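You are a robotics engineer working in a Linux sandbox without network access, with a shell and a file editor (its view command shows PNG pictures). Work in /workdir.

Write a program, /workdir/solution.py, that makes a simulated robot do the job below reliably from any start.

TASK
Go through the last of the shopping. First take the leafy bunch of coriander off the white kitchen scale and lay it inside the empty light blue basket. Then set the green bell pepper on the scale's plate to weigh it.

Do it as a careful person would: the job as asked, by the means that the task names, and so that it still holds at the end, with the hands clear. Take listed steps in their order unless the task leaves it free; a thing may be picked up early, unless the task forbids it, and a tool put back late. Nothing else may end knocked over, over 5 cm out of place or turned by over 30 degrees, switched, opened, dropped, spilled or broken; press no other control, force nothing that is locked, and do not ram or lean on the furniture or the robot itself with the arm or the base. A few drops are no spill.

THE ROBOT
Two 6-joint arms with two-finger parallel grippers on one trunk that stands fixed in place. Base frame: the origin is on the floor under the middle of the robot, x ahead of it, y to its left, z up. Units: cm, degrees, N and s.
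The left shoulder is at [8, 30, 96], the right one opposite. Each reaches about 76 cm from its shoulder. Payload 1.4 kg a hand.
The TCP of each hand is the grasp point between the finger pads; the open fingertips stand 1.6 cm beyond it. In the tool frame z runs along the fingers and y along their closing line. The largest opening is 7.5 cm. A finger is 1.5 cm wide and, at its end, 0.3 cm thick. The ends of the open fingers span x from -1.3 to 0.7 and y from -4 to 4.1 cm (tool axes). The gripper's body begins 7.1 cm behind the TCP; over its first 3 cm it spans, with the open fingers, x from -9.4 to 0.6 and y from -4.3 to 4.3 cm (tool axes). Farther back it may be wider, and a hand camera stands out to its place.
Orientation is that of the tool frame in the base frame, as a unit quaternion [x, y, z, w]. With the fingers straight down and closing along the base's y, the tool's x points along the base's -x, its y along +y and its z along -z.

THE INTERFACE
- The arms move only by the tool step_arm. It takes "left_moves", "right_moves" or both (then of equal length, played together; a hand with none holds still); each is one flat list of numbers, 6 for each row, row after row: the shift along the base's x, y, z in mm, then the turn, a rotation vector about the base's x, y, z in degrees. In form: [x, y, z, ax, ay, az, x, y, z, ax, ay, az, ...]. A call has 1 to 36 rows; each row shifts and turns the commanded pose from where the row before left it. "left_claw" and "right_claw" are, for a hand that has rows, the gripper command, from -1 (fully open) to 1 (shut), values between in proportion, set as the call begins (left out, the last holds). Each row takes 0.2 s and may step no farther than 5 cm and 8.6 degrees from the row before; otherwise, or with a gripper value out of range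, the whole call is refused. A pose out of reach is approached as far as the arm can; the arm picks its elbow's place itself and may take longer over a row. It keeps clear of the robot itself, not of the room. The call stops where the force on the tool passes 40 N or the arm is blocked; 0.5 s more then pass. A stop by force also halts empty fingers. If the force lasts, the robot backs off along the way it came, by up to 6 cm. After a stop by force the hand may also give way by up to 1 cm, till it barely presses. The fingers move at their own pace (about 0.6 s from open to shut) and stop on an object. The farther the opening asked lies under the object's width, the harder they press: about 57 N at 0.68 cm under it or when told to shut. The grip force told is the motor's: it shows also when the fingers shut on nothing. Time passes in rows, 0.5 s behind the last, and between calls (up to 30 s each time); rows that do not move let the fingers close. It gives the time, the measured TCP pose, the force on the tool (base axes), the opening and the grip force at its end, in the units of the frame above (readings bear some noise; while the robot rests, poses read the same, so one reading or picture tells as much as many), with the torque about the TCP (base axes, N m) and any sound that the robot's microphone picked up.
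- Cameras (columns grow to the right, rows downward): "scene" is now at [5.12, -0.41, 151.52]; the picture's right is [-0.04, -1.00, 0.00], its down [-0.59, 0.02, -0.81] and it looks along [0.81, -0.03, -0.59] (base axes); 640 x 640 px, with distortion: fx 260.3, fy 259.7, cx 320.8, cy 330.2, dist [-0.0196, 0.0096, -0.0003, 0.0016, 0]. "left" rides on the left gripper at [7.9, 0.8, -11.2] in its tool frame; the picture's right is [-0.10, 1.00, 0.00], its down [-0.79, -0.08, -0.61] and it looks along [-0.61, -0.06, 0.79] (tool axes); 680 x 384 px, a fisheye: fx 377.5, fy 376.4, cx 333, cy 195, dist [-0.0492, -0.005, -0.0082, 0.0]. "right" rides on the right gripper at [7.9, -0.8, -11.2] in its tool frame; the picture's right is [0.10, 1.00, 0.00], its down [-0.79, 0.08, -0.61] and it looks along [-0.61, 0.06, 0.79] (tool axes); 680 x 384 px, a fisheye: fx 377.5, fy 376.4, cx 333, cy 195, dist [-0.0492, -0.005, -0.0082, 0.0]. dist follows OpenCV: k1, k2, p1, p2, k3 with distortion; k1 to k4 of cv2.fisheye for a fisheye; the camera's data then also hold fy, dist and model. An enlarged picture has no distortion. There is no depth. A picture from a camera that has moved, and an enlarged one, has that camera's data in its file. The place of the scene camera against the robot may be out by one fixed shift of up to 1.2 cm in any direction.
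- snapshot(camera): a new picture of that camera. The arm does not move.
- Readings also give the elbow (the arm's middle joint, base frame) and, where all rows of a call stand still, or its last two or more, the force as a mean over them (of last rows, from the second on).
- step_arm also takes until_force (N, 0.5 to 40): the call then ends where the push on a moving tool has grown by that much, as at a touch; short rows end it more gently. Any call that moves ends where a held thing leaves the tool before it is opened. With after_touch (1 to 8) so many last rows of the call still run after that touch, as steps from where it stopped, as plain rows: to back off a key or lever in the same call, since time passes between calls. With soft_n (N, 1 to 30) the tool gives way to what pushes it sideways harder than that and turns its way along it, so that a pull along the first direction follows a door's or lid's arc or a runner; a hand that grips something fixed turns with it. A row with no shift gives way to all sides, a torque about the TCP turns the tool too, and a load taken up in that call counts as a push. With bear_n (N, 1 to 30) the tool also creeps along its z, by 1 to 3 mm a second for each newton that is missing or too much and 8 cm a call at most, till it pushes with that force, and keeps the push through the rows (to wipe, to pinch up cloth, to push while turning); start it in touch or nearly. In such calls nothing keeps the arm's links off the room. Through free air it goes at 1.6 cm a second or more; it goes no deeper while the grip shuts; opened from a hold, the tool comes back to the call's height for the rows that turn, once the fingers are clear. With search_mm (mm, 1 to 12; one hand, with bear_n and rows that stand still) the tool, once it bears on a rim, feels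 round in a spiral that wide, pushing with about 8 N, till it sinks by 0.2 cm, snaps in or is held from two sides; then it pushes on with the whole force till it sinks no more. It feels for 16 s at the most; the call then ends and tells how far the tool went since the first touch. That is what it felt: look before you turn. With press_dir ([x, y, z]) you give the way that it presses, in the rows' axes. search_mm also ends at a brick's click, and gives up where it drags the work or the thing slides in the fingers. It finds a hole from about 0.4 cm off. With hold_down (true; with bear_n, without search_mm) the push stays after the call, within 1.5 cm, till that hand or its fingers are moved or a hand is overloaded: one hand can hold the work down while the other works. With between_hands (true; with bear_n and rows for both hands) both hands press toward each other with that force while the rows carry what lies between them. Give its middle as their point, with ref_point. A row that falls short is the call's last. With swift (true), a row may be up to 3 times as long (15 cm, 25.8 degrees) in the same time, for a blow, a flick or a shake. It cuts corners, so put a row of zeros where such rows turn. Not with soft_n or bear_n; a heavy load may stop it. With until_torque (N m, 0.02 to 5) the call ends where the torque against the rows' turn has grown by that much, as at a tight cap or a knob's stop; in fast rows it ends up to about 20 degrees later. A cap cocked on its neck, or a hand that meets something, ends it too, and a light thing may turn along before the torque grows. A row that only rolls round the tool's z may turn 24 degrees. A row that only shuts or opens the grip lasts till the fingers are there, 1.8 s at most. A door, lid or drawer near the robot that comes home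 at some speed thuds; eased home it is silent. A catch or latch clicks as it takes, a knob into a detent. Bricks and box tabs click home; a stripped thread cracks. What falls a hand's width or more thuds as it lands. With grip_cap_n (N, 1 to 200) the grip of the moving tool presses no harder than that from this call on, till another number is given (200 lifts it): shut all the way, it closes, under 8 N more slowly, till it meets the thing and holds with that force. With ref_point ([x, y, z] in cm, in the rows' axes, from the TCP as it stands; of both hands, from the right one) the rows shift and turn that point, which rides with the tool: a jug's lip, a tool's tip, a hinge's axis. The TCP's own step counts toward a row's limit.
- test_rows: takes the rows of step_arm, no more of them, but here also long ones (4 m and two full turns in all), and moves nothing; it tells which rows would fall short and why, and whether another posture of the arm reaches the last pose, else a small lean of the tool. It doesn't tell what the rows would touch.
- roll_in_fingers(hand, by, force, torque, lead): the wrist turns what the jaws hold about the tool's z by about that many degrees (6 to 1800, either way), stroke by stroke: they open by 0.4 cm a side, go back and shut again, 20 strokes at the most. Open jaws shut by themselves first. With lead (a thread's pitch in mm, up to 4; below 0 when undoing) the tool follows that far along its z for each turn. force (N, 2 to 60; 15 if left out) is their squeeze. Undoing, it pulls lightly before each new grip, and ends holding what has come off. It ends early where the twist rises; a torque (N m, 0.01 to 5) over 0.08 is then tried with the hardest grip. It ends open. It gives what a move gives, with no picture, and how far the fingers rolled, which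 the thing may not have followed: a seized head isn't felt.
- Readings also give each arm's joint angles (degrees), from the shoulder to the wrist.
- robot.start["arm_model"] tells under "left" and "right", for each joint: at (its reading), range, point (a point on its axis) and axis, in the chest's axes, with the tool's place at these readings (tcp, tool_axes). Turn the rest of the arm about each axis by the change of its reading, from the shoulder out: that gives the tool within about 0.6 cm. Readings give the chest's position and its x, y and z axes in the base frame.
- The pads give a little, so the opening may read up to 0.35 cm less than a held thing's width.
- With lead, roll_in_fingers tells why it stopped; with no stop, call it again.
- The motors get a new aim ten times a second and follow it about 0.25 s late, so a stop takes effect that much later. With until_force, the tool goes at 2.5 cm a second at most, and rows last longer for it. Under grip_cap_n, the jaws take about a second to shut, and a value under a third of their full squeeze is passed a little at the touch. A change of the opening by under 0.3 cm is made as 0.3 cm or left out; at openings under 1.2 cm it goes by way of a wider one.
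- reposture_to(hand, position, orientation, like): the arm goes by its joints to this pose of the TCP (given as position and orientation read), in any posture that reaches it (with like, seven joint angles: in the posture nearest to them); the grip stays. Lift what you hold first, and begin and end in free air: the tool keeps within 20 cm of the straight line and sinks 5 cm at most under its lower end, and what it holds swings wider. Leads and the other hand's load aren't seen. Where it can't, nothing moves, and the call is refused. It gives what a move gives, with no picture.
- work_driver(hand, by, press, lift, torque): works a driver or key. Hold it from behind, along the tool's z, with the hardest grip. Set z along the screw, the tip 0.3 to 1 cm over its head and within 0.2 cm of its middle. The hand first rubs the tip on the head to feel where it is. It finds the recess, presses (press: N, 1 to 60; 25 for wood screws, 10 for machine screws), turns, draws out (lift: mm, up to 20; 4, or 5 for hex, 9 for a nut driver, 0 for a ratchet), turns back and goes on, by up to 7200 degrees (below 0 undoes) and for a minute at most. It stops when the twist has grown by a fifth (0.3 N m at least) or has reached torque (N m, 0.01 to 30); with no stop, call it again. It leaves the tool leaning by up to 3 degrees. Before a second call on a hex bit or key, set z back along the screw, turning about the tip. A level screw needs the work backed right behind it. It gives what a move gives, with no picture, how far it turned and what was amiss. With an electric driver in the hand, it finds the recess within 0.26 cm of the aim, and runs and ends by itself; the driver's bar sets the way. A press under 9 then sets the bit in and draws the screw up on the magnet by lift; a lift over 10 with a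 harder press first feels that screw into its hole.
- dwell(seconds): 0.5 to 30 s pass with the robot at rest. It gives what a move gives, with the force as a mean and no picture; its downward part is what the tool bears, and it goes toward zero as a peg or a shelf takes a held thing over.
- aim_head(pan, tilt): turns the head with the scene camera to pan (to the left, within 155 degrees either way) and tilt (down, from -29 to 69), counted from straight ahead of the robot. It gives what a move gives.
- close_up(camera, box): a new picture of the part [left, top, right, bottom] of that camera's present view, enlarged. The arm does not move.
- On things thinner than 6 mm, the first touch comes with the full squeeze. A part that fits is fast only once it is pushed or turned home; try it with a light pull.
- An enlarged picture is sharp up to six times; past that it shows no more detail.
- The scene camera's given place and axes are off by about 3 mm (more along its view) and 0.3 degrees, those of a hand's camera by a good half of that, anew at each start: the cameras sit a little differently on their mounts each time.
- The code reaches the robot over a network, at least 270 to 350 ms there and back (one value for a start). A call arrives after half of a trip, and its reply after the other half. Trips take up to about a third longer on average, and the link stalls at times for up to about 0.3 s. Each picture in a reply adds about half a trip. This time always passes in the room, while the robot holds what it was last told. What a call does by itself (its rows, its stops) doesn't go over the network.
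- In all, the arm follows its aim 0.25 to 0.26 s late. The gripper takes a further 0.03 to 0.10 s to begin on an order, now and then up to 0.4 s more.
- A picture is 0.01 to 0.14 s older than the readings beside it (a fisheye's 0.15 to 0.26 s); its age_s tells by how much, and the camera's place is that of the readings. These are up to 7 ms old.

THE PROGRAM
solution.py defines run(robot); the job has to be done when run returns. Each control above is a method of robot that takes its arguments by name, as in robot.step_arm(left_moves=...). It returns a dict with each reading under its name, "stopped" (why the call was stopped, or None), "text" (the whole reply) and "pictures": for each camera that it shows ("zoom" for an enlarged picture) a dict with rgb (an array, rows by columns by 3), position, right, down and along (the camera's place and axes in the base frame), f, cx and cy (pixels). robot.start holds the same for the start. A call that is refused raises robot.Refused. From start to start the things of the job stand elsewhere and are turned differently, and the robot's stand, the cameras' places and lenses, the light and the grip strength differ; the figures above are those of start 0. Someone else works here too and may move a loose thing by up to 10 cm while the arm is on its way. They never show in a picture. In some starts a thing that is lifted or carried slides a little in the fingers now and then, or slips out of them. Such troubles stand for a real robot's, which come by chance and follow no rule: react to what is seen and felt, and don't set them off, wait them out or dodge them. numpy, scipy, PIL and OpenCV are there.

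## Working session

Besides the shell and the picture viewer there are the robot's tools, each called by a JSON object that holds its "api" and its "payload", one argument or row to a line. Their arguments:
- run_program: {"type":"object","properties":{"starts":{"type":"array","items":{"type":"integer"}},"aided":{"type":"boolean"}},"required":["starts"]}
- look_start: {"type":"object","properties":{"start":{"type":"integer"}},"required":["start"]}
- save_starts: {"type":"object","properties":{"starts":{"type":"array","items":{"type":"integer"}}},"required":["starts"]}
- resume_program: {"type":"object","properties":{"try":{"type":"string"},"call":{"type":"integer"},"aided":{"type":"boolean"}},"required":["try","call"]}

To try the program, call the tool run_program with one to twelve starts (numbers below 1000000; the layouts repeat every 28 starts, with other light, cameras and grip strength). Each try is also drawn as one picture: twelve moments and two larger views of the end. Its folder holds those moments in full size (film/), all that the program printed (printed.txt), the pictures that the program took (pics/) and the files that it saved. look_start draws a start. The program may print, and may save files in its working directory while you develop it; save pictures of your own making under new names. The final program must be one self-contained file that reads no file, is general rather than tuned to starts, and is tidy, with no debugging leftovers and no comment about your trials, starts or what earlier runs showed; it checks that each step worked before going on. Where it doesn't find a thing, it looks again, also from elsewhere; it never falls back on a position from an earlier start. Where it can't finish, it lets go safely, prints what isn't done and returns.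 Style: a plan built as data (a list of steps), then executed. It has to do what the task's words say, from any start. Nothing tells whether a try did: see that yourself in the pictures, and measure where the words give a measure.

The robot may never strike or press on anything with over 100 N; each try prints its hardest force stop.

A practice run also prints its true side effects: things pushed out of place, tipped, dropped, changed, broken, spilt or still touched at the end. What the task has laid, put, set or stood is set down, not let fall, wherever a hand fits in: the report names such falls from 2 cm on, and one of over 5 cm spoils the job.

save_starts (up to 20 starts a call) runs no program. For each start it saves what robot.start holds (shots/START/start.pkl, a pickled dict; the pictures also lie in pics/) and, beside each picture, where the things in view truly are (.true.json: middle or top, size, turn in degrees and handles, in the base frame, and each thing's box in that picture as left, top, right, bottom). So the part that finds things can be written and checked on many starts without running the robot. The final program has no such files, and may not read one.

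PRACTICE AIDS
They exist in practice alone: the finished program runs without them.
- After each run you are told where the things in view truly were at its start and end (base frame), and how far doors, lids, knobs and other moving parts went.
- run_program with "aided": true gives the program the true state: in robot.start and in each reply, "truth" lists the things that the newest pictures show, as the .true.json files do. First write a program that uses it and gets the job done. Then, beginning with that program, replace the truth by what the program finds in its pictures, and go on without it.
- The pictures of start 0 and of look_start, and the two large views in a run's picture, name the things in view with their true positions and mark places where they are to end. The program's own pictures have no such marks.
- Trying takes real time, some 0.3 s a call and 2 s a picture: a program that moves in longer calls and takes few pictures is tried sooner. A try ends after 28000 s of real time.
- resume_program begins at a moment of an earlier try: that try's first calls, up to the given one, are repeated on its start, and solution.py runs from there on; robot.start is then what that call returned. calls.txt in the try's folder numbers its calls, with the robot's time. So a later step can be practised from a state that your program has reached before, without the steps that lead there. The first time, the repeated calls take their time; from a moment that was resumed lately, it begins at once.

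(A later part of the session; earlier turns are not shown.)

```bash
cd /workdir && ls && wc -l src/*.py core.py dev.py && cat tp.py && cat layouts.py
```

```text
__pycache__
build.py
chk_lift.py
core.py
dev.py
ed.py
feas.py
feas2.py
feas3.py
fitpep.py
grid.py
hv.py
kin0.py
layouts.py
lg.sh
lib0.py
mont.py
old
ovl.py
pics
rect.py
runs
shots
solution.py
src
start0
summ.py
t2.py
t4.py
t5.py
t6.py
t7.py
t8.py
t9.py
tp.py
tpep.py
tsee.py
view
vw.py
    58 src/a_head.py
   101 src/b_arm.py
   154 src/c_things.py
   199 src/d_plan.py
    79 src/d_way.py
   245 src/e_see.py
   189 src/f_robot.py
   211 src/g_job.py
  1236 core.py
    68 dev.py
  2540 total
"""pepper step offline: clearance from the true clutter"""
import core as C, time, sys
from core import *
from layouts import *
np.set_printoptions(precision=0,suppress=True,linewidth=220)
def clutter(T):
    j=np.array(T['measuring jug']['centre']) if 'measuring jug' in T else np.array(T['top left unit drawer']['centre'])+[-5.8,28.5,0]
    def box(p,c,yaw,h,top,r):
        q=(p-c)@turn(Z,yaw);s=rectangle_distance(q,*h,r);u=p[...,2]-top
        return np.where((s>0)&(u>0),np.hypot(s,u),np.maximum(s,u))
    return lambda p:np.stack([box(p,j,110,(8.65,6),100.5,6),box(p,j+[29,-18,0],FB,(10.5,6.9),93,2),box(p,j+[23,-112,0],0,(12,12),96,12)],-1)
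FB=truth(10)['freezer box']['yaw']
if __name__=='__main__':
  for i in (map(int,sys.argv[1:]) if sys.argv[1:] else IDS):
    T=truth(i);room=room_from(C,T);cl=clutter(T)
    room=room.lacking(CORIANDER);th=room.things[PEPPER]
    hand,facing,v=choose_grip(room,PEPPER,on_plate)
    cost,pose,grip=pick_cost(room,hand,th,facing,*v);park=np.array([55.0*HANDS[hand],-15,85,70,0,0])
    look=look_posture(room,hand,th,pose[1]);way=plan_way(room,hand,park,look,OPEN,np.zeros((0,4)),CLEAR_HEIGHT)
    def m(P):
        c,r=arm_balls(hand,P,OPEN);return (cl(c)-r[:,None]).reshape(-1,3).min(0)
    print(i,hand,facing,np.array(v),'cost %.1f'%cost,'pep',th.centre[:2],'%.0f'%th.yaw,'look at',pose_of(hand,look)[0],'way',m(way),'look',m(look),'pick',m(nearest_posture(hand,pose)),flush=True)
import json,numpy as np
def truth(i):
    T={}
    for c in ['scene','left','right']:
        for t in json.load(open(f'/workdir/shots/{i}/pics/000_{c}.true.json'))['things']: T.setdefault(t['name'],t)
    return T
def room_from(C,T):
    r=C.Room()
    cen=lambda t: np.array(t.get('centre',t.get('top')),float)
    for n,k in [('coriander bunch',C.CORIANDER),('green pepper',C.PEPPER)]:
        if n in T: r=r.having(C.Thing(k,cen(T[n]),T[n]["yaw"]))
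    if 'blue basket' in T: r=r.having(C.Thing(C.BASKET,np.r_[cen(T['blue basket'])[:2],86],T['blue basket']['yaw']))
    if 'kitchen scale pan' in T:
        t=T['kitchen scale pan'];a=np.radians(t['yaw']+90)
        r=r.having(C.Thing(C.SCALE,np.r_[cen(t)[:2]-1.8*np.array([np.cos(a),np.sin(a)]),86],t['yaw']+90))
    return r
IDS=[i for i in range(28) if i!=21]
```

```bash
cd /workdir && cat src/a_head.py src/b_arm.py src/c_things.py
```

```text
"""Lay the coriander from the kitchen scale in the light blue basket, then set the pepper on the scale.

The head camera finds the things by colour and known shape, a search over arm postures picks a
grip that suits both the pick and the place, and the hand's camera guides the last centimetres.
Units are cm, degrees and N in the base frame; a pose is a pair (position, rotation matrix).
"""
from contextlib import suppress
from dataclasses import dataclass, field, replace

import cv2
import numpy as np
from scipy.optimize import least_squares, minimize
from scipy.spatial.transform import Rotation

X, Y, Z = np.eye(3)


class Setback(Exception):
    """An attempt went wrong in a way that a fresh look and another attempt may mend."""


def turn(axis, degrees):
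    """Rotation matrices about one unit axis, for one angle or an array of angles."""
    k = np.cross(np.eye(3), axis)
    a = np.radians(degrees)[..., None, None]
    return np.eye(3) + np.sin(a) * k + (1 - np.cos(a)) * (k @ k)


def apply(rotation, vector):
    return (rotation @ np.asarray(vector, float)[..., None])[..., 0]


def spread(pose, points):
    """Points given in the frame of a pose (or of many poses), in the base frame."""
    return pose[0][..., None, :] + points @ np.swapaxes(pose[1], -1, -2)


def over(value, limit):
    return np.maximum(value - limit, 0)


def length(vector):
    return np.sqrt((vector * vector).sum(-1))


def unit(vector):
    return vector / length(vector)[..., None]


def wrapped(degrees, period=360):
    return (degrees + period / 2) % period - period / 2


def resample(values, along, at):
    """Rows of values, which lie at the distances along, interpolated at other distances."""
    return np.stack([np.interp(at, along, column) for column in values.T], -1)


# ---------------------------------------------------------------- the robot's arms

HANDS = {"left": 1, "right": -1}
OTHER = {"left": "right", "right": "left"}
UPPER_ARM, FOREARM, FOREARM_KINK, WRIST = 26.4, 25.22, 13.76, 7.4
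WRIST_TO_TCP = np.array([4.4, 0, 16.63])
CAMERA, CAMERA_AXIS = np.array([7.9, 0, -11.2]), np.array([-0.61, 0, 0.79])
OPEN = 7.5
DOWN = turn(Y, 180)
# A posture is (swing, shoulder, elbow, wrist pitch, wrist yaw, roll).
LOWEST = np.array([-100, -40, 22, -80, -70, -113])
HIGHEST = np.array([100, 95, 155, 85, 70, 113])

# Balls (x, y, z, radius) that cover a finger, from its inner face out, and the rest of the hand.
FINGER = np.array([
    [0.25, 0.2, 1.35, 0.25], [-0.85, 0.2, 1.35, 0.25], [0.2, 0.45, 0, 0.5], [-1.9, 0.45, 0, 0.5],
    [-0.1, 0.8, -2, 0.85], [-3.4, 0.8, -2, 0.8], [-0.5, 1.2, -4, 1.2], [-3, 1.2, -4, 1.2],
    [-5.6, 1.1, -4.2, 1.1], [-0.6, 2.2, -6.3, 1.3], [-3.2, 2.2, -6.3, 1.3], [-5.8, 2.2, -6.4, 1.3],
    [-8.3, 2.3, -6.5, 1.3]])
PALM = np.array([[x, y, -8.2, 1.3] for x in (-8.3, -4.4, -0.5) for y in (-3.2, 0, 3.2)])
HOUSING = np.array([
    [-4.4, 0, -11.5, 3.1], [-4.4, 0, -14.5, 3.1], [-4.4, 0, -17.5, 3.5], [-8, 1, -10.8, 1.7],
    [-8, -1, -10.8, 1.7], [0, 0, -12.5, 0.7], [1.8, 0, -12.4, 0.7], [3.6, 0, -12.4, 0.8], [5.4, 0, -12.3, 0.8],
    [8.6, 0.8, -12.2, 1.6], [8.6, -0.8, -12.2, 1.6]])
TIPS = slice(0, 8)
IN_SIGHT = slice(0, 2 * len(FINGER) + len(PALM))
HAND = slice(0, IN_SIGHT.stop + len(HOUSING))


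def arm_root(hand):
    return np.array([6.0, 30.0 * HANDS[hand], 96.0])


def arm_frame(hand, posture):
    """The tool's pose and the joints (shoulder, elbow, wrist, wrist motor) for postures."""
    swing, shoulder, elbow, pitch, yaw, roll = np.moveaxis(np.asarray(posture, float), -1, 0)
    plane = turn(Z, swing)
    wrist = plane @ turn(Y, shoulder + elbow + pitch - 180)
    joints = [arm_root(hand) + 2 * plane[..., 0]]
    joints.append(joints[-1] + UPPER_ARM * (plane @ turn(Y, shoulder))[..., 2])
    joints.append(joints[-1] + FOREARM * (plane @ turn(Y, shoulder + elbow - FOREARM_KINK))[..., 2])
    centre = joints[-1] - WRIST * wrist[..., 2]
    rotation = wrist @ turn(X, yaw) @ DOWN @ turn(Z, roll)
    return (centre + rotation @ WRIST_TO_TCP, rotation), joints + [centre + 4.5 * wrist[..., 0]]


def pose_of(hand, posture):
    return arm_frame(hand, posture)[0]


def posture_of(hand, pose):
    """The posture for tool poses, and how many cm the arm could still stretch (below 0: out of reach)."""
    position, rotation = pose
    centre = position - rotation @ WRIST_TO_TCP - arm_root(hand)
    swing = np.degrees(np.arctan2(centre[..., 1], centre[..., 0]))
    tool = turn(Z, -swing) @ rotation
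    tilt = np.arctan2(tool[..., 0, 2], -tool[..., 2, 2])
    yaw = np.arcsin(np.clip(tool[..., 1, 2], -1, 1))
    unrolled = np.stack([-np.cos(tilt), 0 * tilt, -np.sin(tilt)], -1)
    roll = np.arctan2(-(unrolled * tool[..., 1]).sum(-1), (unrolled * tool[..., 0]).sum(-1))
    out = length(centre[..., :2]) - 2 - WRIST * np.sin(tilt)
    up = centre[..., 2] + WRIST * np.cos(tilt)
    span = np.hypot(out, up)
    bend = np.arccos(np.clip((span ** 2 - UPPER_ARM ** 2 - FOREARM ** 2) / (2 * UPPER_ARM * FOREARM), -1, 1))
    shoulder = np.arctan2(out, up) - np.arctan2(FOREARM * np.sin(bend), UPPER_ARM + FOREARM * np.cos(bend))
    elbow = bend + np.radians(FOREARM_KINK)
    angles = np.degrees(np.stack([shoulder, elbow, np.pi - tilt - shoulder - elbow, yaw, roll], -1))
    return np.concatenate([swing[..., None], angles], -1), UPPER_ARM + FOREARM - span


def beyond_limits(posture, spare=0.0):
    return over(posture, HIGHEST - spare) + over(-posture, -LOWEST - spare)


def nearest_posture(hand, pose):
    """The posture that reaches the pose's position with the tool leaning outward no more than it must."""
    position, rotation = pose
    outward = (position - arm_root(hand)) * [1, 1, 0]
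    leans = np.arange(0, 70, 0.5)
    postures, slack = posture_of(hand, (position, turn(np.cross(outward, Z) / length(outward), leans) @ rotation))
    cost = beyond_limits(postures).sum(-1) + 10 * over(0, slack) + 0.01 * leans
    return np.clip(postures[np.argmin(cost)], LOWEST, HIGHEST)


def hand_balls(gap):
    """Balls that cover a hand, in the tool frame, the fingertips first."""
    finger = FINGER + [0, gap / 2, 0, 0]
    fingers = np.stack([finger, finger * [1, -1, 1, 1]], 1).reshape(-1, 4)
    return np.vstack([fingers, PALM, HOUSING])


def arm_balls(hand, posture, gap):
    """Centres and radii of balls that cover the hand and its arm."""
    pose, (shoulder, elbow, wrist, motor) = arm_frame(hand, posture)
    balls = hand_balls(gap)
    links = ([motor] + [wrist + (elbow - wrist) * k / 5 for k in range(6)]
             + [elbow + (shoulder - elbow) * k / 4 for k in range(1, 5)])
    radii = np.r_[balls[:, 3], 3.8, 5, np.full(len(links) - 2, 4.5)]
    return np.concatenate([spread(pose, balls[:, :3]), np.stack(links, -2)], -2), radii


# ---------------------------------------------------------------- the things

COUNTER, COUNTER_FRONT = 86.0, 25.0
CLUTTER_HEIGHT, CLUTTER_GAP = 15.0, 8.0     # other things may stand this high, from this far beside the job's things
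SCALE_HEIGHT, BASKET_HEIGHT, BASKET_FLOOR = 1.8, 13.0, 0.4
BASKET_HALF = np.array([10.8, 6.9])
SCALE_HALF = np.array([11.0, 8.5])
PLATE_MIDDLE = np.array([1.8, 0, SCALE_HEIGHT])
TARE_BUTTON = np.array([-8.6, -5.5, SCALE_HEIGHT])


def rings(*sections):
    """Points on circles round the x axis, each given as (x, radius)."""
    a = np.linspace(0, 2 * np.pi, 16, endpoint=False)
    return np.vstack([np.c_[np.full(len(a), x), r * np.cos(a), r * np.sin(a)] for x, r in sections])


def rounded_rectangle(half_length, half_width, radius, z):
    a = np.radians(np.arange(7.5, 360, 15))
    corners = np.sign(np.c_[np.cos(a), np.sin(a)]) * [half_length - radius, half_width - radius]
    return np.c_[corners + radius * np.c_[np.cos(a), np.sin(a)], np.full(len(a), z)]


def rectangle_distance(points, half_length, half_width, radius=0.0):
    """Signed distance in x and y to a rounded rectangle, below 0 inside."""
    u, v = np.abs(points[..., 0]) - half_length + radius, np.abs(points[..., 1]) - half_width + radius
    return np.hypot(over(u, 0), over(v, 0)) + np.minimum(np.maximum(u, v), 0) - radius


def ball_distance(points, balls):
    """From each point to the nearest of some balls (centres, radii)."""
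    centres, radii = balls
    squares = ((points ** 2).sum(-1)[..., None] + (centres ** 2).sum(-1)[..., None, :]
               - 2 * points @ np.swapaxes(centres, -1, -2))
    return (np.sqrt(over(squares, 0)) - radii).min(-1)


@dataclass(eq=False)
class Kind:
    """What a thing looks like, in its own frame: x runs along it, toward the roots or the stalk."""
    name: str
    outline: np.ndarray            # points whose hull is its coloured part
    balls: np.ndarray = None       # balls (x, y, z, radius) that cover it
    height: float = 0.0            # of its frame over what it lies on
    width: float = 0.0             # between the fingers
    hold: tuple = (0.0, 0.0)       # the stretch along it that may be gripped
    squeeze: float = 0.0
    roll: float = 0.0              # by how much it may be rolled and still lie quiet
    headroom: float = 0.0          # how high it is carried
    sway: float = 3.0              # by how much a close look may correct the way it points


CORIANDER = Kind(
    "coriander", rings((-9.7, 0.9), (-8.3, 1.95), (-5.5, 2.5), (-1.5, 2.5), (0.9, 2.05), (1.7, 0.95)) * [1, 1, 0.57],
    np.array([[-7.9, 0, 0, 1.8], [-5, 0, 0, 1.8], [-2, 0, 0, 1.8], [1, 0, 0, 1.5], [3.5, 0, 0, 1.2],
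              [6, 0, 0, 1.3], [8.4, 0, 0, 1.3]]),
    height=1.8, width=4.0, hold=(-6.0, 4.0), squeeze=25, roll=360, headroom=BASKET_HEIGHT + 4, sway=6)
PEPPER = Kind(
    "pepper",
    rings((-4.15, 1.5), (-3.75, 1.85), (-0.9, 2.65), (0.6, 2.7), (1.9, 2.3), (3, 1.5), (4.55, 0.1)) @ turn(Y, 10.5),
    np.array([[-2.2, 0, 0, 2.3], [-0.4, 0, 0, 2.6], [1.3, 0, 0, 2.6]]),
    height=2.6, width=5.4, hold=(-0.8, 1.0), squeeze=25, roll=10, headroom=5, sway=1.5)
BASKET = Kind(
    "basket", np.vstack([rounded_rectangle(14.7, 10.4, 5, z) for z in (12.1, BASKET_HEIGHT)]
                        + [rounded_rectangle(11.2, 7.3, 1.7, 0.2)]))
SCALE = Kind("scale", np.vstack([rounded_rectangle(*SCALE_HALF, 2, z) for z in (0, SCALE_HEIGHT)]))


@dataclass(eq=False)
class Thing:
    kind: Kind
    centre: np.ndarray
    yaw: float
    pitch: float = 0.0
    roll: float = 0.0

    @classmethod
    def held(cls, kind, pose, grip):
        """The thing that a tool at a pose holds; a grip is the thing's pose in the tool frame."""
        angles = Rotation.from_matrix(pose[1] @ grip[1]).as_euler("ZYX", degrees=True)
        return cls(kind, pose[0] + pose[1] @ grip[0], *angles)

    @property
    def pose(self):
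        return self.centre, turn(Z, self.yaw) @ turn(Y, self.pitch) @ turn(X, self.roll)

    def local(self, points):
        return (points - self.centre) @ self.pose[1]

    def point(self, local):
        return self.centre + apply(self.pose[1], local)

    def outline(self):
        return spread(self.pose, self.kind.outline)

    def balls(self):
        return spread(self.pose, self.kind.balls[:, :3]), self.kind.balls[:, 3]

    def distance(self, points):
        """From points to the thing's surface; of the scale, only the button counts."""
        p = self.local(points)
        if self.kind is BASKET:
            rise = np.clip(p[..., 2] / BASKET_HEIGHT, 0, 1)
            side = rectangle_distance(p, 10.95 + 2 * rise, 7.05 + 1.9 * rise, 1.8 + 1.3 * rise)
            wall = np.hypot(side, over(p[..., 2], BASKET_HEIGHT - 0.2)) - 0.2
            rim = np.hypot(side - 1.3, p[..., 2] - BASKET_HEIGHT + 0.6) - 0.7
            return np.minimum(wall, rim)
        if self.kind is SCALE:
            return length(p - TARE_BUTTON) - 1.5
        ends = self.kind.balls[[0, -1], 0]
        p[..., 0] -= np.clip(p[..., 0], *ends)
        return length(p) - self.kind.balls[:, 3].max()


@dataclass(eq=False)
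class Room:
    """What is known of the counter: its height, the things on it, and balls that cover an arm in the way."""
    things: dict = field(default_factory=dict)
    level: float = COUNTER
    arm: tuple = None
    span: tuple = (-30.0, 30.0)     # the stretch of y that the things take up

    def having(self, thing):
        if not thing:
            return self
        sides = np.r_[self.span, thing.outline()[:, 1]]
        return replace(self, things={**self.things, thing.kind: thing}, span=(sides.min(), sides.max()))

    def lacking(self, kind):
        return replace(self, things={key: thing for key, thing in self.things.items() if key is not kind})

    def aligned(self, seen):
        """The whole room shifted so that one of its things lies where an arm's own senses have it."""
        shift = seen.centre - self.things[seen.kind].centre
        things = {kind: replace(thing, centre=thing.centre + shift) for kind, thing in self.things.items()}
        arm = self.arm and (self.arm[0] + shift, self.arm[1])
        return Room(things, self.level + shift[2], arm, self.span + shift[1]).having(seen)

    def ground(self, points):
        """Height of what lies under points: the counter, the scale or the basket's floor."""
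        rise = np.zeros(points.shape[:-1])
        for kind, half, top in ((SCALE, SCALE_HALF + 0.5, SCALE_HEIGHT), (BASKET, BASKET_HALF, BASKET_FLOOR)):
            if kind in self.things:
                rise = np.maximum(rise, top - over(rectangle_distance(self.things[kind].local(points), *half), 0))
        return self.level + rise

    def clearance(self, points):
        """From points to the nearest thing that must not be touched."""
        x, y, z = np.moveaxis(points, -1, 0)
        beside = np.minimum(y - self.span[0], self.span[1] - y) + CLUTTER_GAP
        gaps = [np.max([beside, z - self.level - CLUTTER_HEIGHT, COUNTER_FRONT - x], 0)]
        gaps += [thing.distance(points) for thing in self.things.values()]
        return np.min(gaps + ([ball_distance(points, self.arm)] if self.arm else []), 0)
```

```bash
cd /workdir && cat src/d_plan.py src/d_way.py
```

```text
# ---------------------------------------------------------------- choosing grips

LET_GO = 1.8                             # by how much the fingers open to let go
STANDOFF = 6.0                           # from how far the hand closes in on a thing, and backs off
CLEAR_HEIGHT = BASKET_HEIGHT + 3         # over this, nothing stands in the way
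HANDOVER_COST = 4.0
LAY_RANGES = [(-1, 1), (-1, 1), (-1, 1), (-180, 180), (-20, 20)]
UPRIGHT_LAY_RANGES = LAY_RANGES[:3] + [(-60, 60), (-20, 20)]
MEETING_RANGES = [(-8, 15), (-25, 25), (15, 35), (-200, 200), (-25, 25), (-130, 130), (-130, 130)]


def search(cost, ranges, near=None, count=3000):
    """The least cost within the ranges and its values: random tries, of which ever fewer are improved on."""
    random, step = np.random.default_rng(0), 0.12
    low, high = np.array(ranges, float).T
    if near is not None:
        low, high = np.clip([near - 0.06 * (high - low), near + 0.06 * (high - low)], low, high)
        count, step = count // 4, 0.3
    best = random.uniform(low, high, (count, len(low)))
    best_cost = cost(*best.T)
    for chains in (48, 24, 12, 6, 3, 1):
        keep = np.argsort(best_cost)[:chains]
        best, best_cost = best[keep], best_cost[keep]
        for _ in range(5):
            shape = (chains, count // 7 // chains + 1, len(low))
            moves = random.normal(size=shape) * (random.random(shape) < 3.5 / len(low))
            moves *= (high - low) * step * np.exp(0.7 * random.normal(size=shape[:2] + (1,)))
            moves[:, 0] = 0
            tries = np.clip(best[:, None] + moves, low, high)
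            costs = cost(*tries.reshape(-1, len(low)).T).reshape(shape[:2])
            best, best_cost = tries[np.arange(chains), costs.argmin(1)], costs.min(1)
        step *= 0.65
    return best_cost[0], best[0]


def posture_cost(room, hand, pose, gap):
    """How ill an arm stands at tool poses, near its limits or near things, and the balls that cover it there."""
    posture, slack = posture_of(hand, pose)
    strain = ((beyond_limits(posture) ** 2).sum(-1) + (over(np.abs(posture[..., 5]), 103) / 8) ** 2
              + (over(posture[..., 3], 80) / 6) ** 2 + (posture[..., 4] / 50) ** 2
              + (over(1.5, slack) / 1.2) ** 2 + 60 * over(0.3, slack))
    centres, radii = arm_balls(hand, posture, gap)
    clear = (room.clearance(centres) - radii).min(-1)
    above = (centres[..., 2] - room.ground(centres) - radii)[..., TIPS.stop:].min(-1)
    nearest = np.minimum(clear, above + 0.5)
    return strain + over(2.8, nearest) ** 2 + 20 * over(1, nearest) + (over(5, clear) / 3) ** 2, (centres, radii)


def sight_cost(room, pose, thing):
    """How nearly other things hide a thing's green part from the cameras of tools at poses."""
    camera = pose[0] + pose[1] @ CAMERA
    ends = spread(thing.pose, np.outer([thing.kind.outline[:, 0].min() + 2, 0], X))
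    line = np.concatenate([ends + k * (camera[..., None, :] - ends) for k in np.linspace(0.3, 1, 9)], -2)
    return (over(3, room.lacking(thing.kind).clearance(line)) ** 2).sum(-1) / 2


def tip_height(room, pose, gap):
    """How high the lower fingertip is over what lies under it."""
    tips = hand_balls(gap)[TIPS]
    centres = spread(pose, tips[:, :3])
    return (centres[..., 2] - tips[:, 3] - room.ground(centres)).min(-1)


def backed_off(pose, distance):
    """A pose drawn back between the fingers' own line and straight up, square to their closing line."""
    position, rotation = pose
    return position + distance * unit(Z - rotation[..., 2, 1, None] * rotation[..., 1] - rotation[..., 2]), rotation


def grip_ranges(kind):
    return [(-30, 30), (-65, 65), (-45, 45), kind.hold]


def grip_cost(skew, lean, bank, along):
    return (skew / 15) ** 2 + (lean / 35) ** 2 + (bank / 20) ** 2 + (along / 5) ** 2


def pick_pose(room, thing, facing, skew, lean, bank, along):
    """The tool's pose to grip a thing, the grip, and by how much the ground keeps the tool back.

    The tool faces either end, leans along the thing, banks round it and is skewed about the vertical;
    the fingers take the skew out as they shut.
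    """
    centre, lying = thing.pose
    square = lying @ turn(X, -thing.roll) @ turn(Z, facing) @ turn(X, bank) @ turn(Y, lean) @ DOWN
    rotation, inverse = turn(Z, skew) @ square, np.swapaxes(square, -1, -2)
    offset = np.asarray(along)[..., None] * lying[..., 0]
    lacking = 0.35 - tip_height(room, (centre + offset, rotation), OPEN)
    back = np.maximum(lacking / np.maximum(-rotation[..., 2, 2], 0.2), -0.4)
    position = centre + offset - back[..., None] * rotation[..., 2]
    return (position, rotation), (back[..., None] * Z - apply(inverse, offset), inverse @ lying), back


def pick_cost(room, hand, thing, facing, *values):
    pose, grip, back = pick_pose(room, thing, facing, *values)
    cost = posture_cost(room.lacking(thing.kind), hand, pose, OPEN)[0] + (over(back, 0.4) / 0.4) ** 2
    return cost + sight_cost(room, backed_off(pose, STANDOFF), thing), pose, grip


def in_basket(room, kind, u, v, w):
    """A site gives a spot, a yaw and their cost for u, v and w between -1 and 1."""
    basket = room.things[BASKET]
    spot, yaw = np.stack([3 * u, 4 * v, 0 * u], -1), 180 * (w > 0) + 70 * (np.abs(w) - 0.5)
    outside = rectangle_distance(spread((spot, turn(Z, yaw)), kind.balls[:, :3]), *BASKET_HALF) + kind.balls[:, 3]
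    return basket.point(spot), basket.yaw + yaw, 0.5 * (u ** 2 + v ** 2) + 15 * over(outside, 0).max(-1)


def on_plate(room, kind, u, v, w):
    spot = room.things[SCALE].point(PLATE_MIDDLE + np.stack([2 * u, 2 * v, 0 * u], -1))
    return spot, 200 * w, 4 * (u ** 2 + v ** 2)


def lay_cost(room, hand, kind, grip, site, u, v, w, roll, slope):
    """The cost of laying a gripped thing on a site, and the tool's pose to let go at."""
    room = room.lacking(kind)
    spot, yaw, cost = site(room, kind, u, v, w)
    spot[..., 2] = room.ground(spot) + kind.height
    lying = turn(Z, yaw) @ turn(Y, slope) @ turn(X, roll)
    rotation = lying @ np.swapaxes(grip[1], -1, -2)
    position = spot - apply(rotation, grip[0])
    centres, radii = spread((spot, lying), kind.balls[:, :3]), kind.balls[:, 3]
    fall = np.maximum((room.ground(centres) + radii - centres[..., 2]).max(-1),
                      0.2 - tip_height(room, (position, rotation), kind.width + LET_GO))
    pose = position + fall[..., None] * Z, rotation
    clear = (room.clearance(centres + fall[..., None, None] * Z) - radii).min(-1)
    return (cost + posture_cost(room, hand, pose, kind.width + LET_GO)[0] + (fall / 0.8) ** 2 + 10 * over(fall, 1.6)
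            + (roll / kind.roll) ** 2 + (slope / 10) ** 2 + (over(1.2, clear) / 0.5) ** 2), pose


def meeting_cost(room, giver, kind, grip, taking, x, y, z, yaw, pitch, roll, bank):
    """The cost of passing a gripped thing on, high over the scale, and the giving tool's pose."""
    room, taker, (facing, lean, along) = room.lacking(kind), OTHER[giver], taking
    offered = Thing(kind, room.things[SCALE].centre + np.stack([x, y, z], -1), yaw, pitch, roll)
    rotation = offered.pose[1] @ np.swapaxes(grip[1], -1, -2)
    given = offered.centre - apply(rotation, grip[0]), rotation
    taken = pick_pose(room, offered, facing, 0, lean, bank, along)[0]
    cost, hands = (pitch / 20) ** 2 + ((z - 15) / 15) ** 2 + (over(0, x) / 8) ** 2 + (y / 25) ** 2, []
    for hand, pose in ((giver, given), (taker, taken)):
        for distance in (0, STANDOFF):
            standing, (centres, radii) = posture_cost(room, hand, backed_off(pose, distance), OPEN)
            lowest = (centres[..., 2] - radii)[..., HAND].min(-1)
            cost = cost + (standing + over(room.level + CLEAR_HEIGHT, lowest) ** 2) / 2
            hands.append((centres[..., HAND, :], radii[HAND]))
    apart = [(ball_distance(hands[i][0], hands[k]) - hands[i][1]).min(-1) for i, k in ((0, 2), (1, 2), (0, 3))]
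    return cost + over(4.5, np.min(apart, 0)) ** 2, given


def takings(room, hand, kind, site):
    """The two grips (facing, lean, along), near either end, with which a hand would best lay a thing; with costs."""
    options = []
    for facing in (0, 180):
        def laying(lean, along, *values):
            grip = pick_pose(Room(level=-100), Thing(kind, np.zeros(3), 0), facing, 0, lean, 0, along)[1]
            return lay_cost(room, hand, kind, grip, site, *values)[0] + grip_cost(0, lean, 0, along)
        for stretch in ((kind.hold[0], -2.5), (0.5, kind.hold[1])):
            cost, values = search(laying, [(-45, 45), stretch] + UPRIGHT_LAY_RANGES)
            options.append((cost + HANDOVER_COST, (facing, *values[:2])))
    return sorted(options)[:2]


def choose_grip(room, kind, site):
    """The hand, its facing and its grip's values that get a thing to a site best, alone or by passing it on."""
    thing, options = room.things[kind], []

    def consider(hand, onward, ranges):
        for facing in (0, 180):
            def total(*values):
                cost, _, grip = pick_cost(room, hand, thing, facing, *values[:4])
                return cost + grip_cost(*values[:4]) + onward(grip, *values[4:])
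            cost, values = search(total, grip_ranges(kind) + ranges)
            options.append((cost, hand, facing, tuple(values[:4])))

    for hand in HANDS:
        consider(hand, lambda grip, *values: lay_cost(room, hand, kind, grip, site, *values)[0], UPRIGHT_LAY_RANGES)
    for hand in HANDS:
        if kind is CORIANDER and min(options)[0] > HANDOVER_COST + 2:
            for later, taking in takings(room, OTHER[hand], kind, site):
                if later < min(options)[0]:
                    consider(hand, lambda grip, *values: later + meeting_cost(room, hand, kind, grip, taking, *values)[0],
                             MEETING_RANGES)
    return min(options)[1:]


def choose_laying(room, hand, kind, grip, site, near=None):
    """The cost, the values and the tool's pose of the best way to lay a gripped thing."""
    cost, values = search(lambda *v: lay_cost(room, hand, kind, grip, site, *v)[0], LAY_RANGES, near)
    return cost, values, lay_cost(room, hand, kind, grip, site, *values)[1]


def choose_meeting(room, giver, kind, grip, site, limit):
    """The giver's pose and the taker's facing and grip values, if passing a thing on costs less than the limit."""
    best = None
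    for later, taking in takings(room, OTHER[giver], kind, site) if kind is CORIANDER and limit > HANDOVER_COST else ():
        cost, values = search(lambda *v: meeting_cost(room, giver, kind, grip, taking, *v)[0], MEETING_RANGES)
        if cost + later < limit:
            limit, (facing, lean, along) = cost + later, taking
            best = meeting_cost(room, giver, kind, grip, taking, *values)[1], facing, (0, lean, values[-1], along)
    return best

# ---------------------------------------------------------------- choosing ways

def look_posture(room, hand, thing, rotation):
    """A posture, with the tool turned nearly as given, from which the hand's camera sees a thing from afar."""
    middle = thing.point(thing.kind.outline.mean(0))
    outward = unit((middle - arm_root(hand)) * [1, 1, 0])

    def pose(lean, *shift):
        leaning = turn(np.cross(outward, Z), lean) @ rotation
        return middle - apply(leaning, np.stack(shift, -1) + CAMERA + 24 * CAMERA_AXIS), leaning

    def cost(lean, *shift):
        at = pose(lean, *shift)
        low = tip_height(room, at, OPEN)
        return (posture_cost(room, hand, at, OPEN)[0] + sight_cost(room, at, thing) + (lean / 10) ** 2
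                + (length(np.stack(shift, -1)) / 3) ** 2 + over(2 * thing.kind.height + 2, low) ** 2)

    return nearest_posture(hand, pose(*search(cost, [(-30, 30), (-8, 8), (-8, 8), (-3, 8)], count=700)[1]))


def overview_posture(room, hand, point):
    """A posture, high over everything, from which the hand's camera looks down at a point as steeply as it can."""
    def pose(heading, tilt, roll, distance):
        rotation = turn(Z, heading) @ turn(Y, tilt) @ DOWN @ turn(Z, roll)
        return np.r_[point[:2], COUNTER] - apply(rotation, CAMERA + np.multiply.outer(distance, CAMERA_AXIS)), rotation

    def cost(*values):
        at = pose(*values)
        standing, (centres, radii) = posture_cost(room, hand, at, OPEN)
        lowest = (centres[..., 2] - radii)[..., HAND].min(-1)
        return standing + over(COUNTER + CLEAR_HEIGHT, lowest) ** 2 + 20 * (at[1] @ CAMERA_AXIS)[..., 2]

    return nearest_posture(hand, pose(*search(cost, [(-180, 180), (0, 70), (-180, 180), (30, 45)])[1]))


def way_clearance(room, hand, postures, gap, load):
    """For each ball of the arm and its load (balls in the tool frame): how far from things, how high over the ground."""
    centres, radii = arm_balls(hand, postures, gap)
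    centres = np.concatenate([spread(pose_of(hand, postures), load[:, :3]), centres], -2)
    radii = np.r_[load[:, 3], radii]
    above = centres[..., 2] - room.ground(centres) - radii
    return room.clearance(centres) - radii, above[..., :len(load) + HAND.stop]


def plan_way(room, hand, start, goal, gap, load, headroom):
    """Postures from start to goal: a way over the top, pulled taut but pushed away from things and the ground."""
    count, reach = 36, np.array([0.8, 0.8, 0.6, 0.4, 0.3, 0.25])

    def crowding(postures):
        clear, above = way_clearance(room, hand, postures, gap, load)
        return ((0.02 * over(5.5, clear) ** 4 + 10 * over(2, clear) ** 2).sum(-1) + (over(2, above) ** 2).sum(-1)
                + over(headroom, above.min(-1)) ** 2 / headroom)

    def cost(flat):
        inner = flat.reshape(-1, 6) / reach
        steps = np.diff(np.vstack([start, inner, goal]) * reach, axis=0)
        near = crowding(inner + 0.01 * np.vstack([np.zeros(6), np.diag(1 / reach)])[:, None])
        slope = (near[1:] - near[0]).T / 0.01 + 2 * stiffness * (steps[:-1] - steps[1:])
        return near[0].sum() + stiffness * (steps ** 2).sum(), slope.ravel()

    def even(way, n):
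        along = np.r_[0, np.cumsum(length(np.diff(way, axis=0) * reach) + 1e-6)]
        return resample(way, along, np.linspace(0, along[-1], n)), along[-1]

    def raised(posture):
        position, rotation = pose_of(hand, posture)
        rises = np.linspace(0, over(room.level + CLEAR_HEIGHT + 6, position[2]), 5)
        return [nearest_posture(hand, (position + rise * Z, rotation)) for rise in rises]

    way = np.array([start, *raised(start), *raised(goal)[::-1], goal])
    bounds = np.tile(np.c_[LOWEST * reach, HIGHEST * reach], (count - 2, 1))
    for _ in range(4):
        way, total = even(way, count)
        stiffness = 12 * count / max(total, 20)
        result = minimize(cost, (way[1:-1] * reach).ravel(), jac=True, method="L-BFGS-B", bounds=bounds,
                          options={"maxiter": 25})
        way[1:-1] = result.x.reshape(-1, 6) / reach
    return even(way, 4 * count)[0]
```

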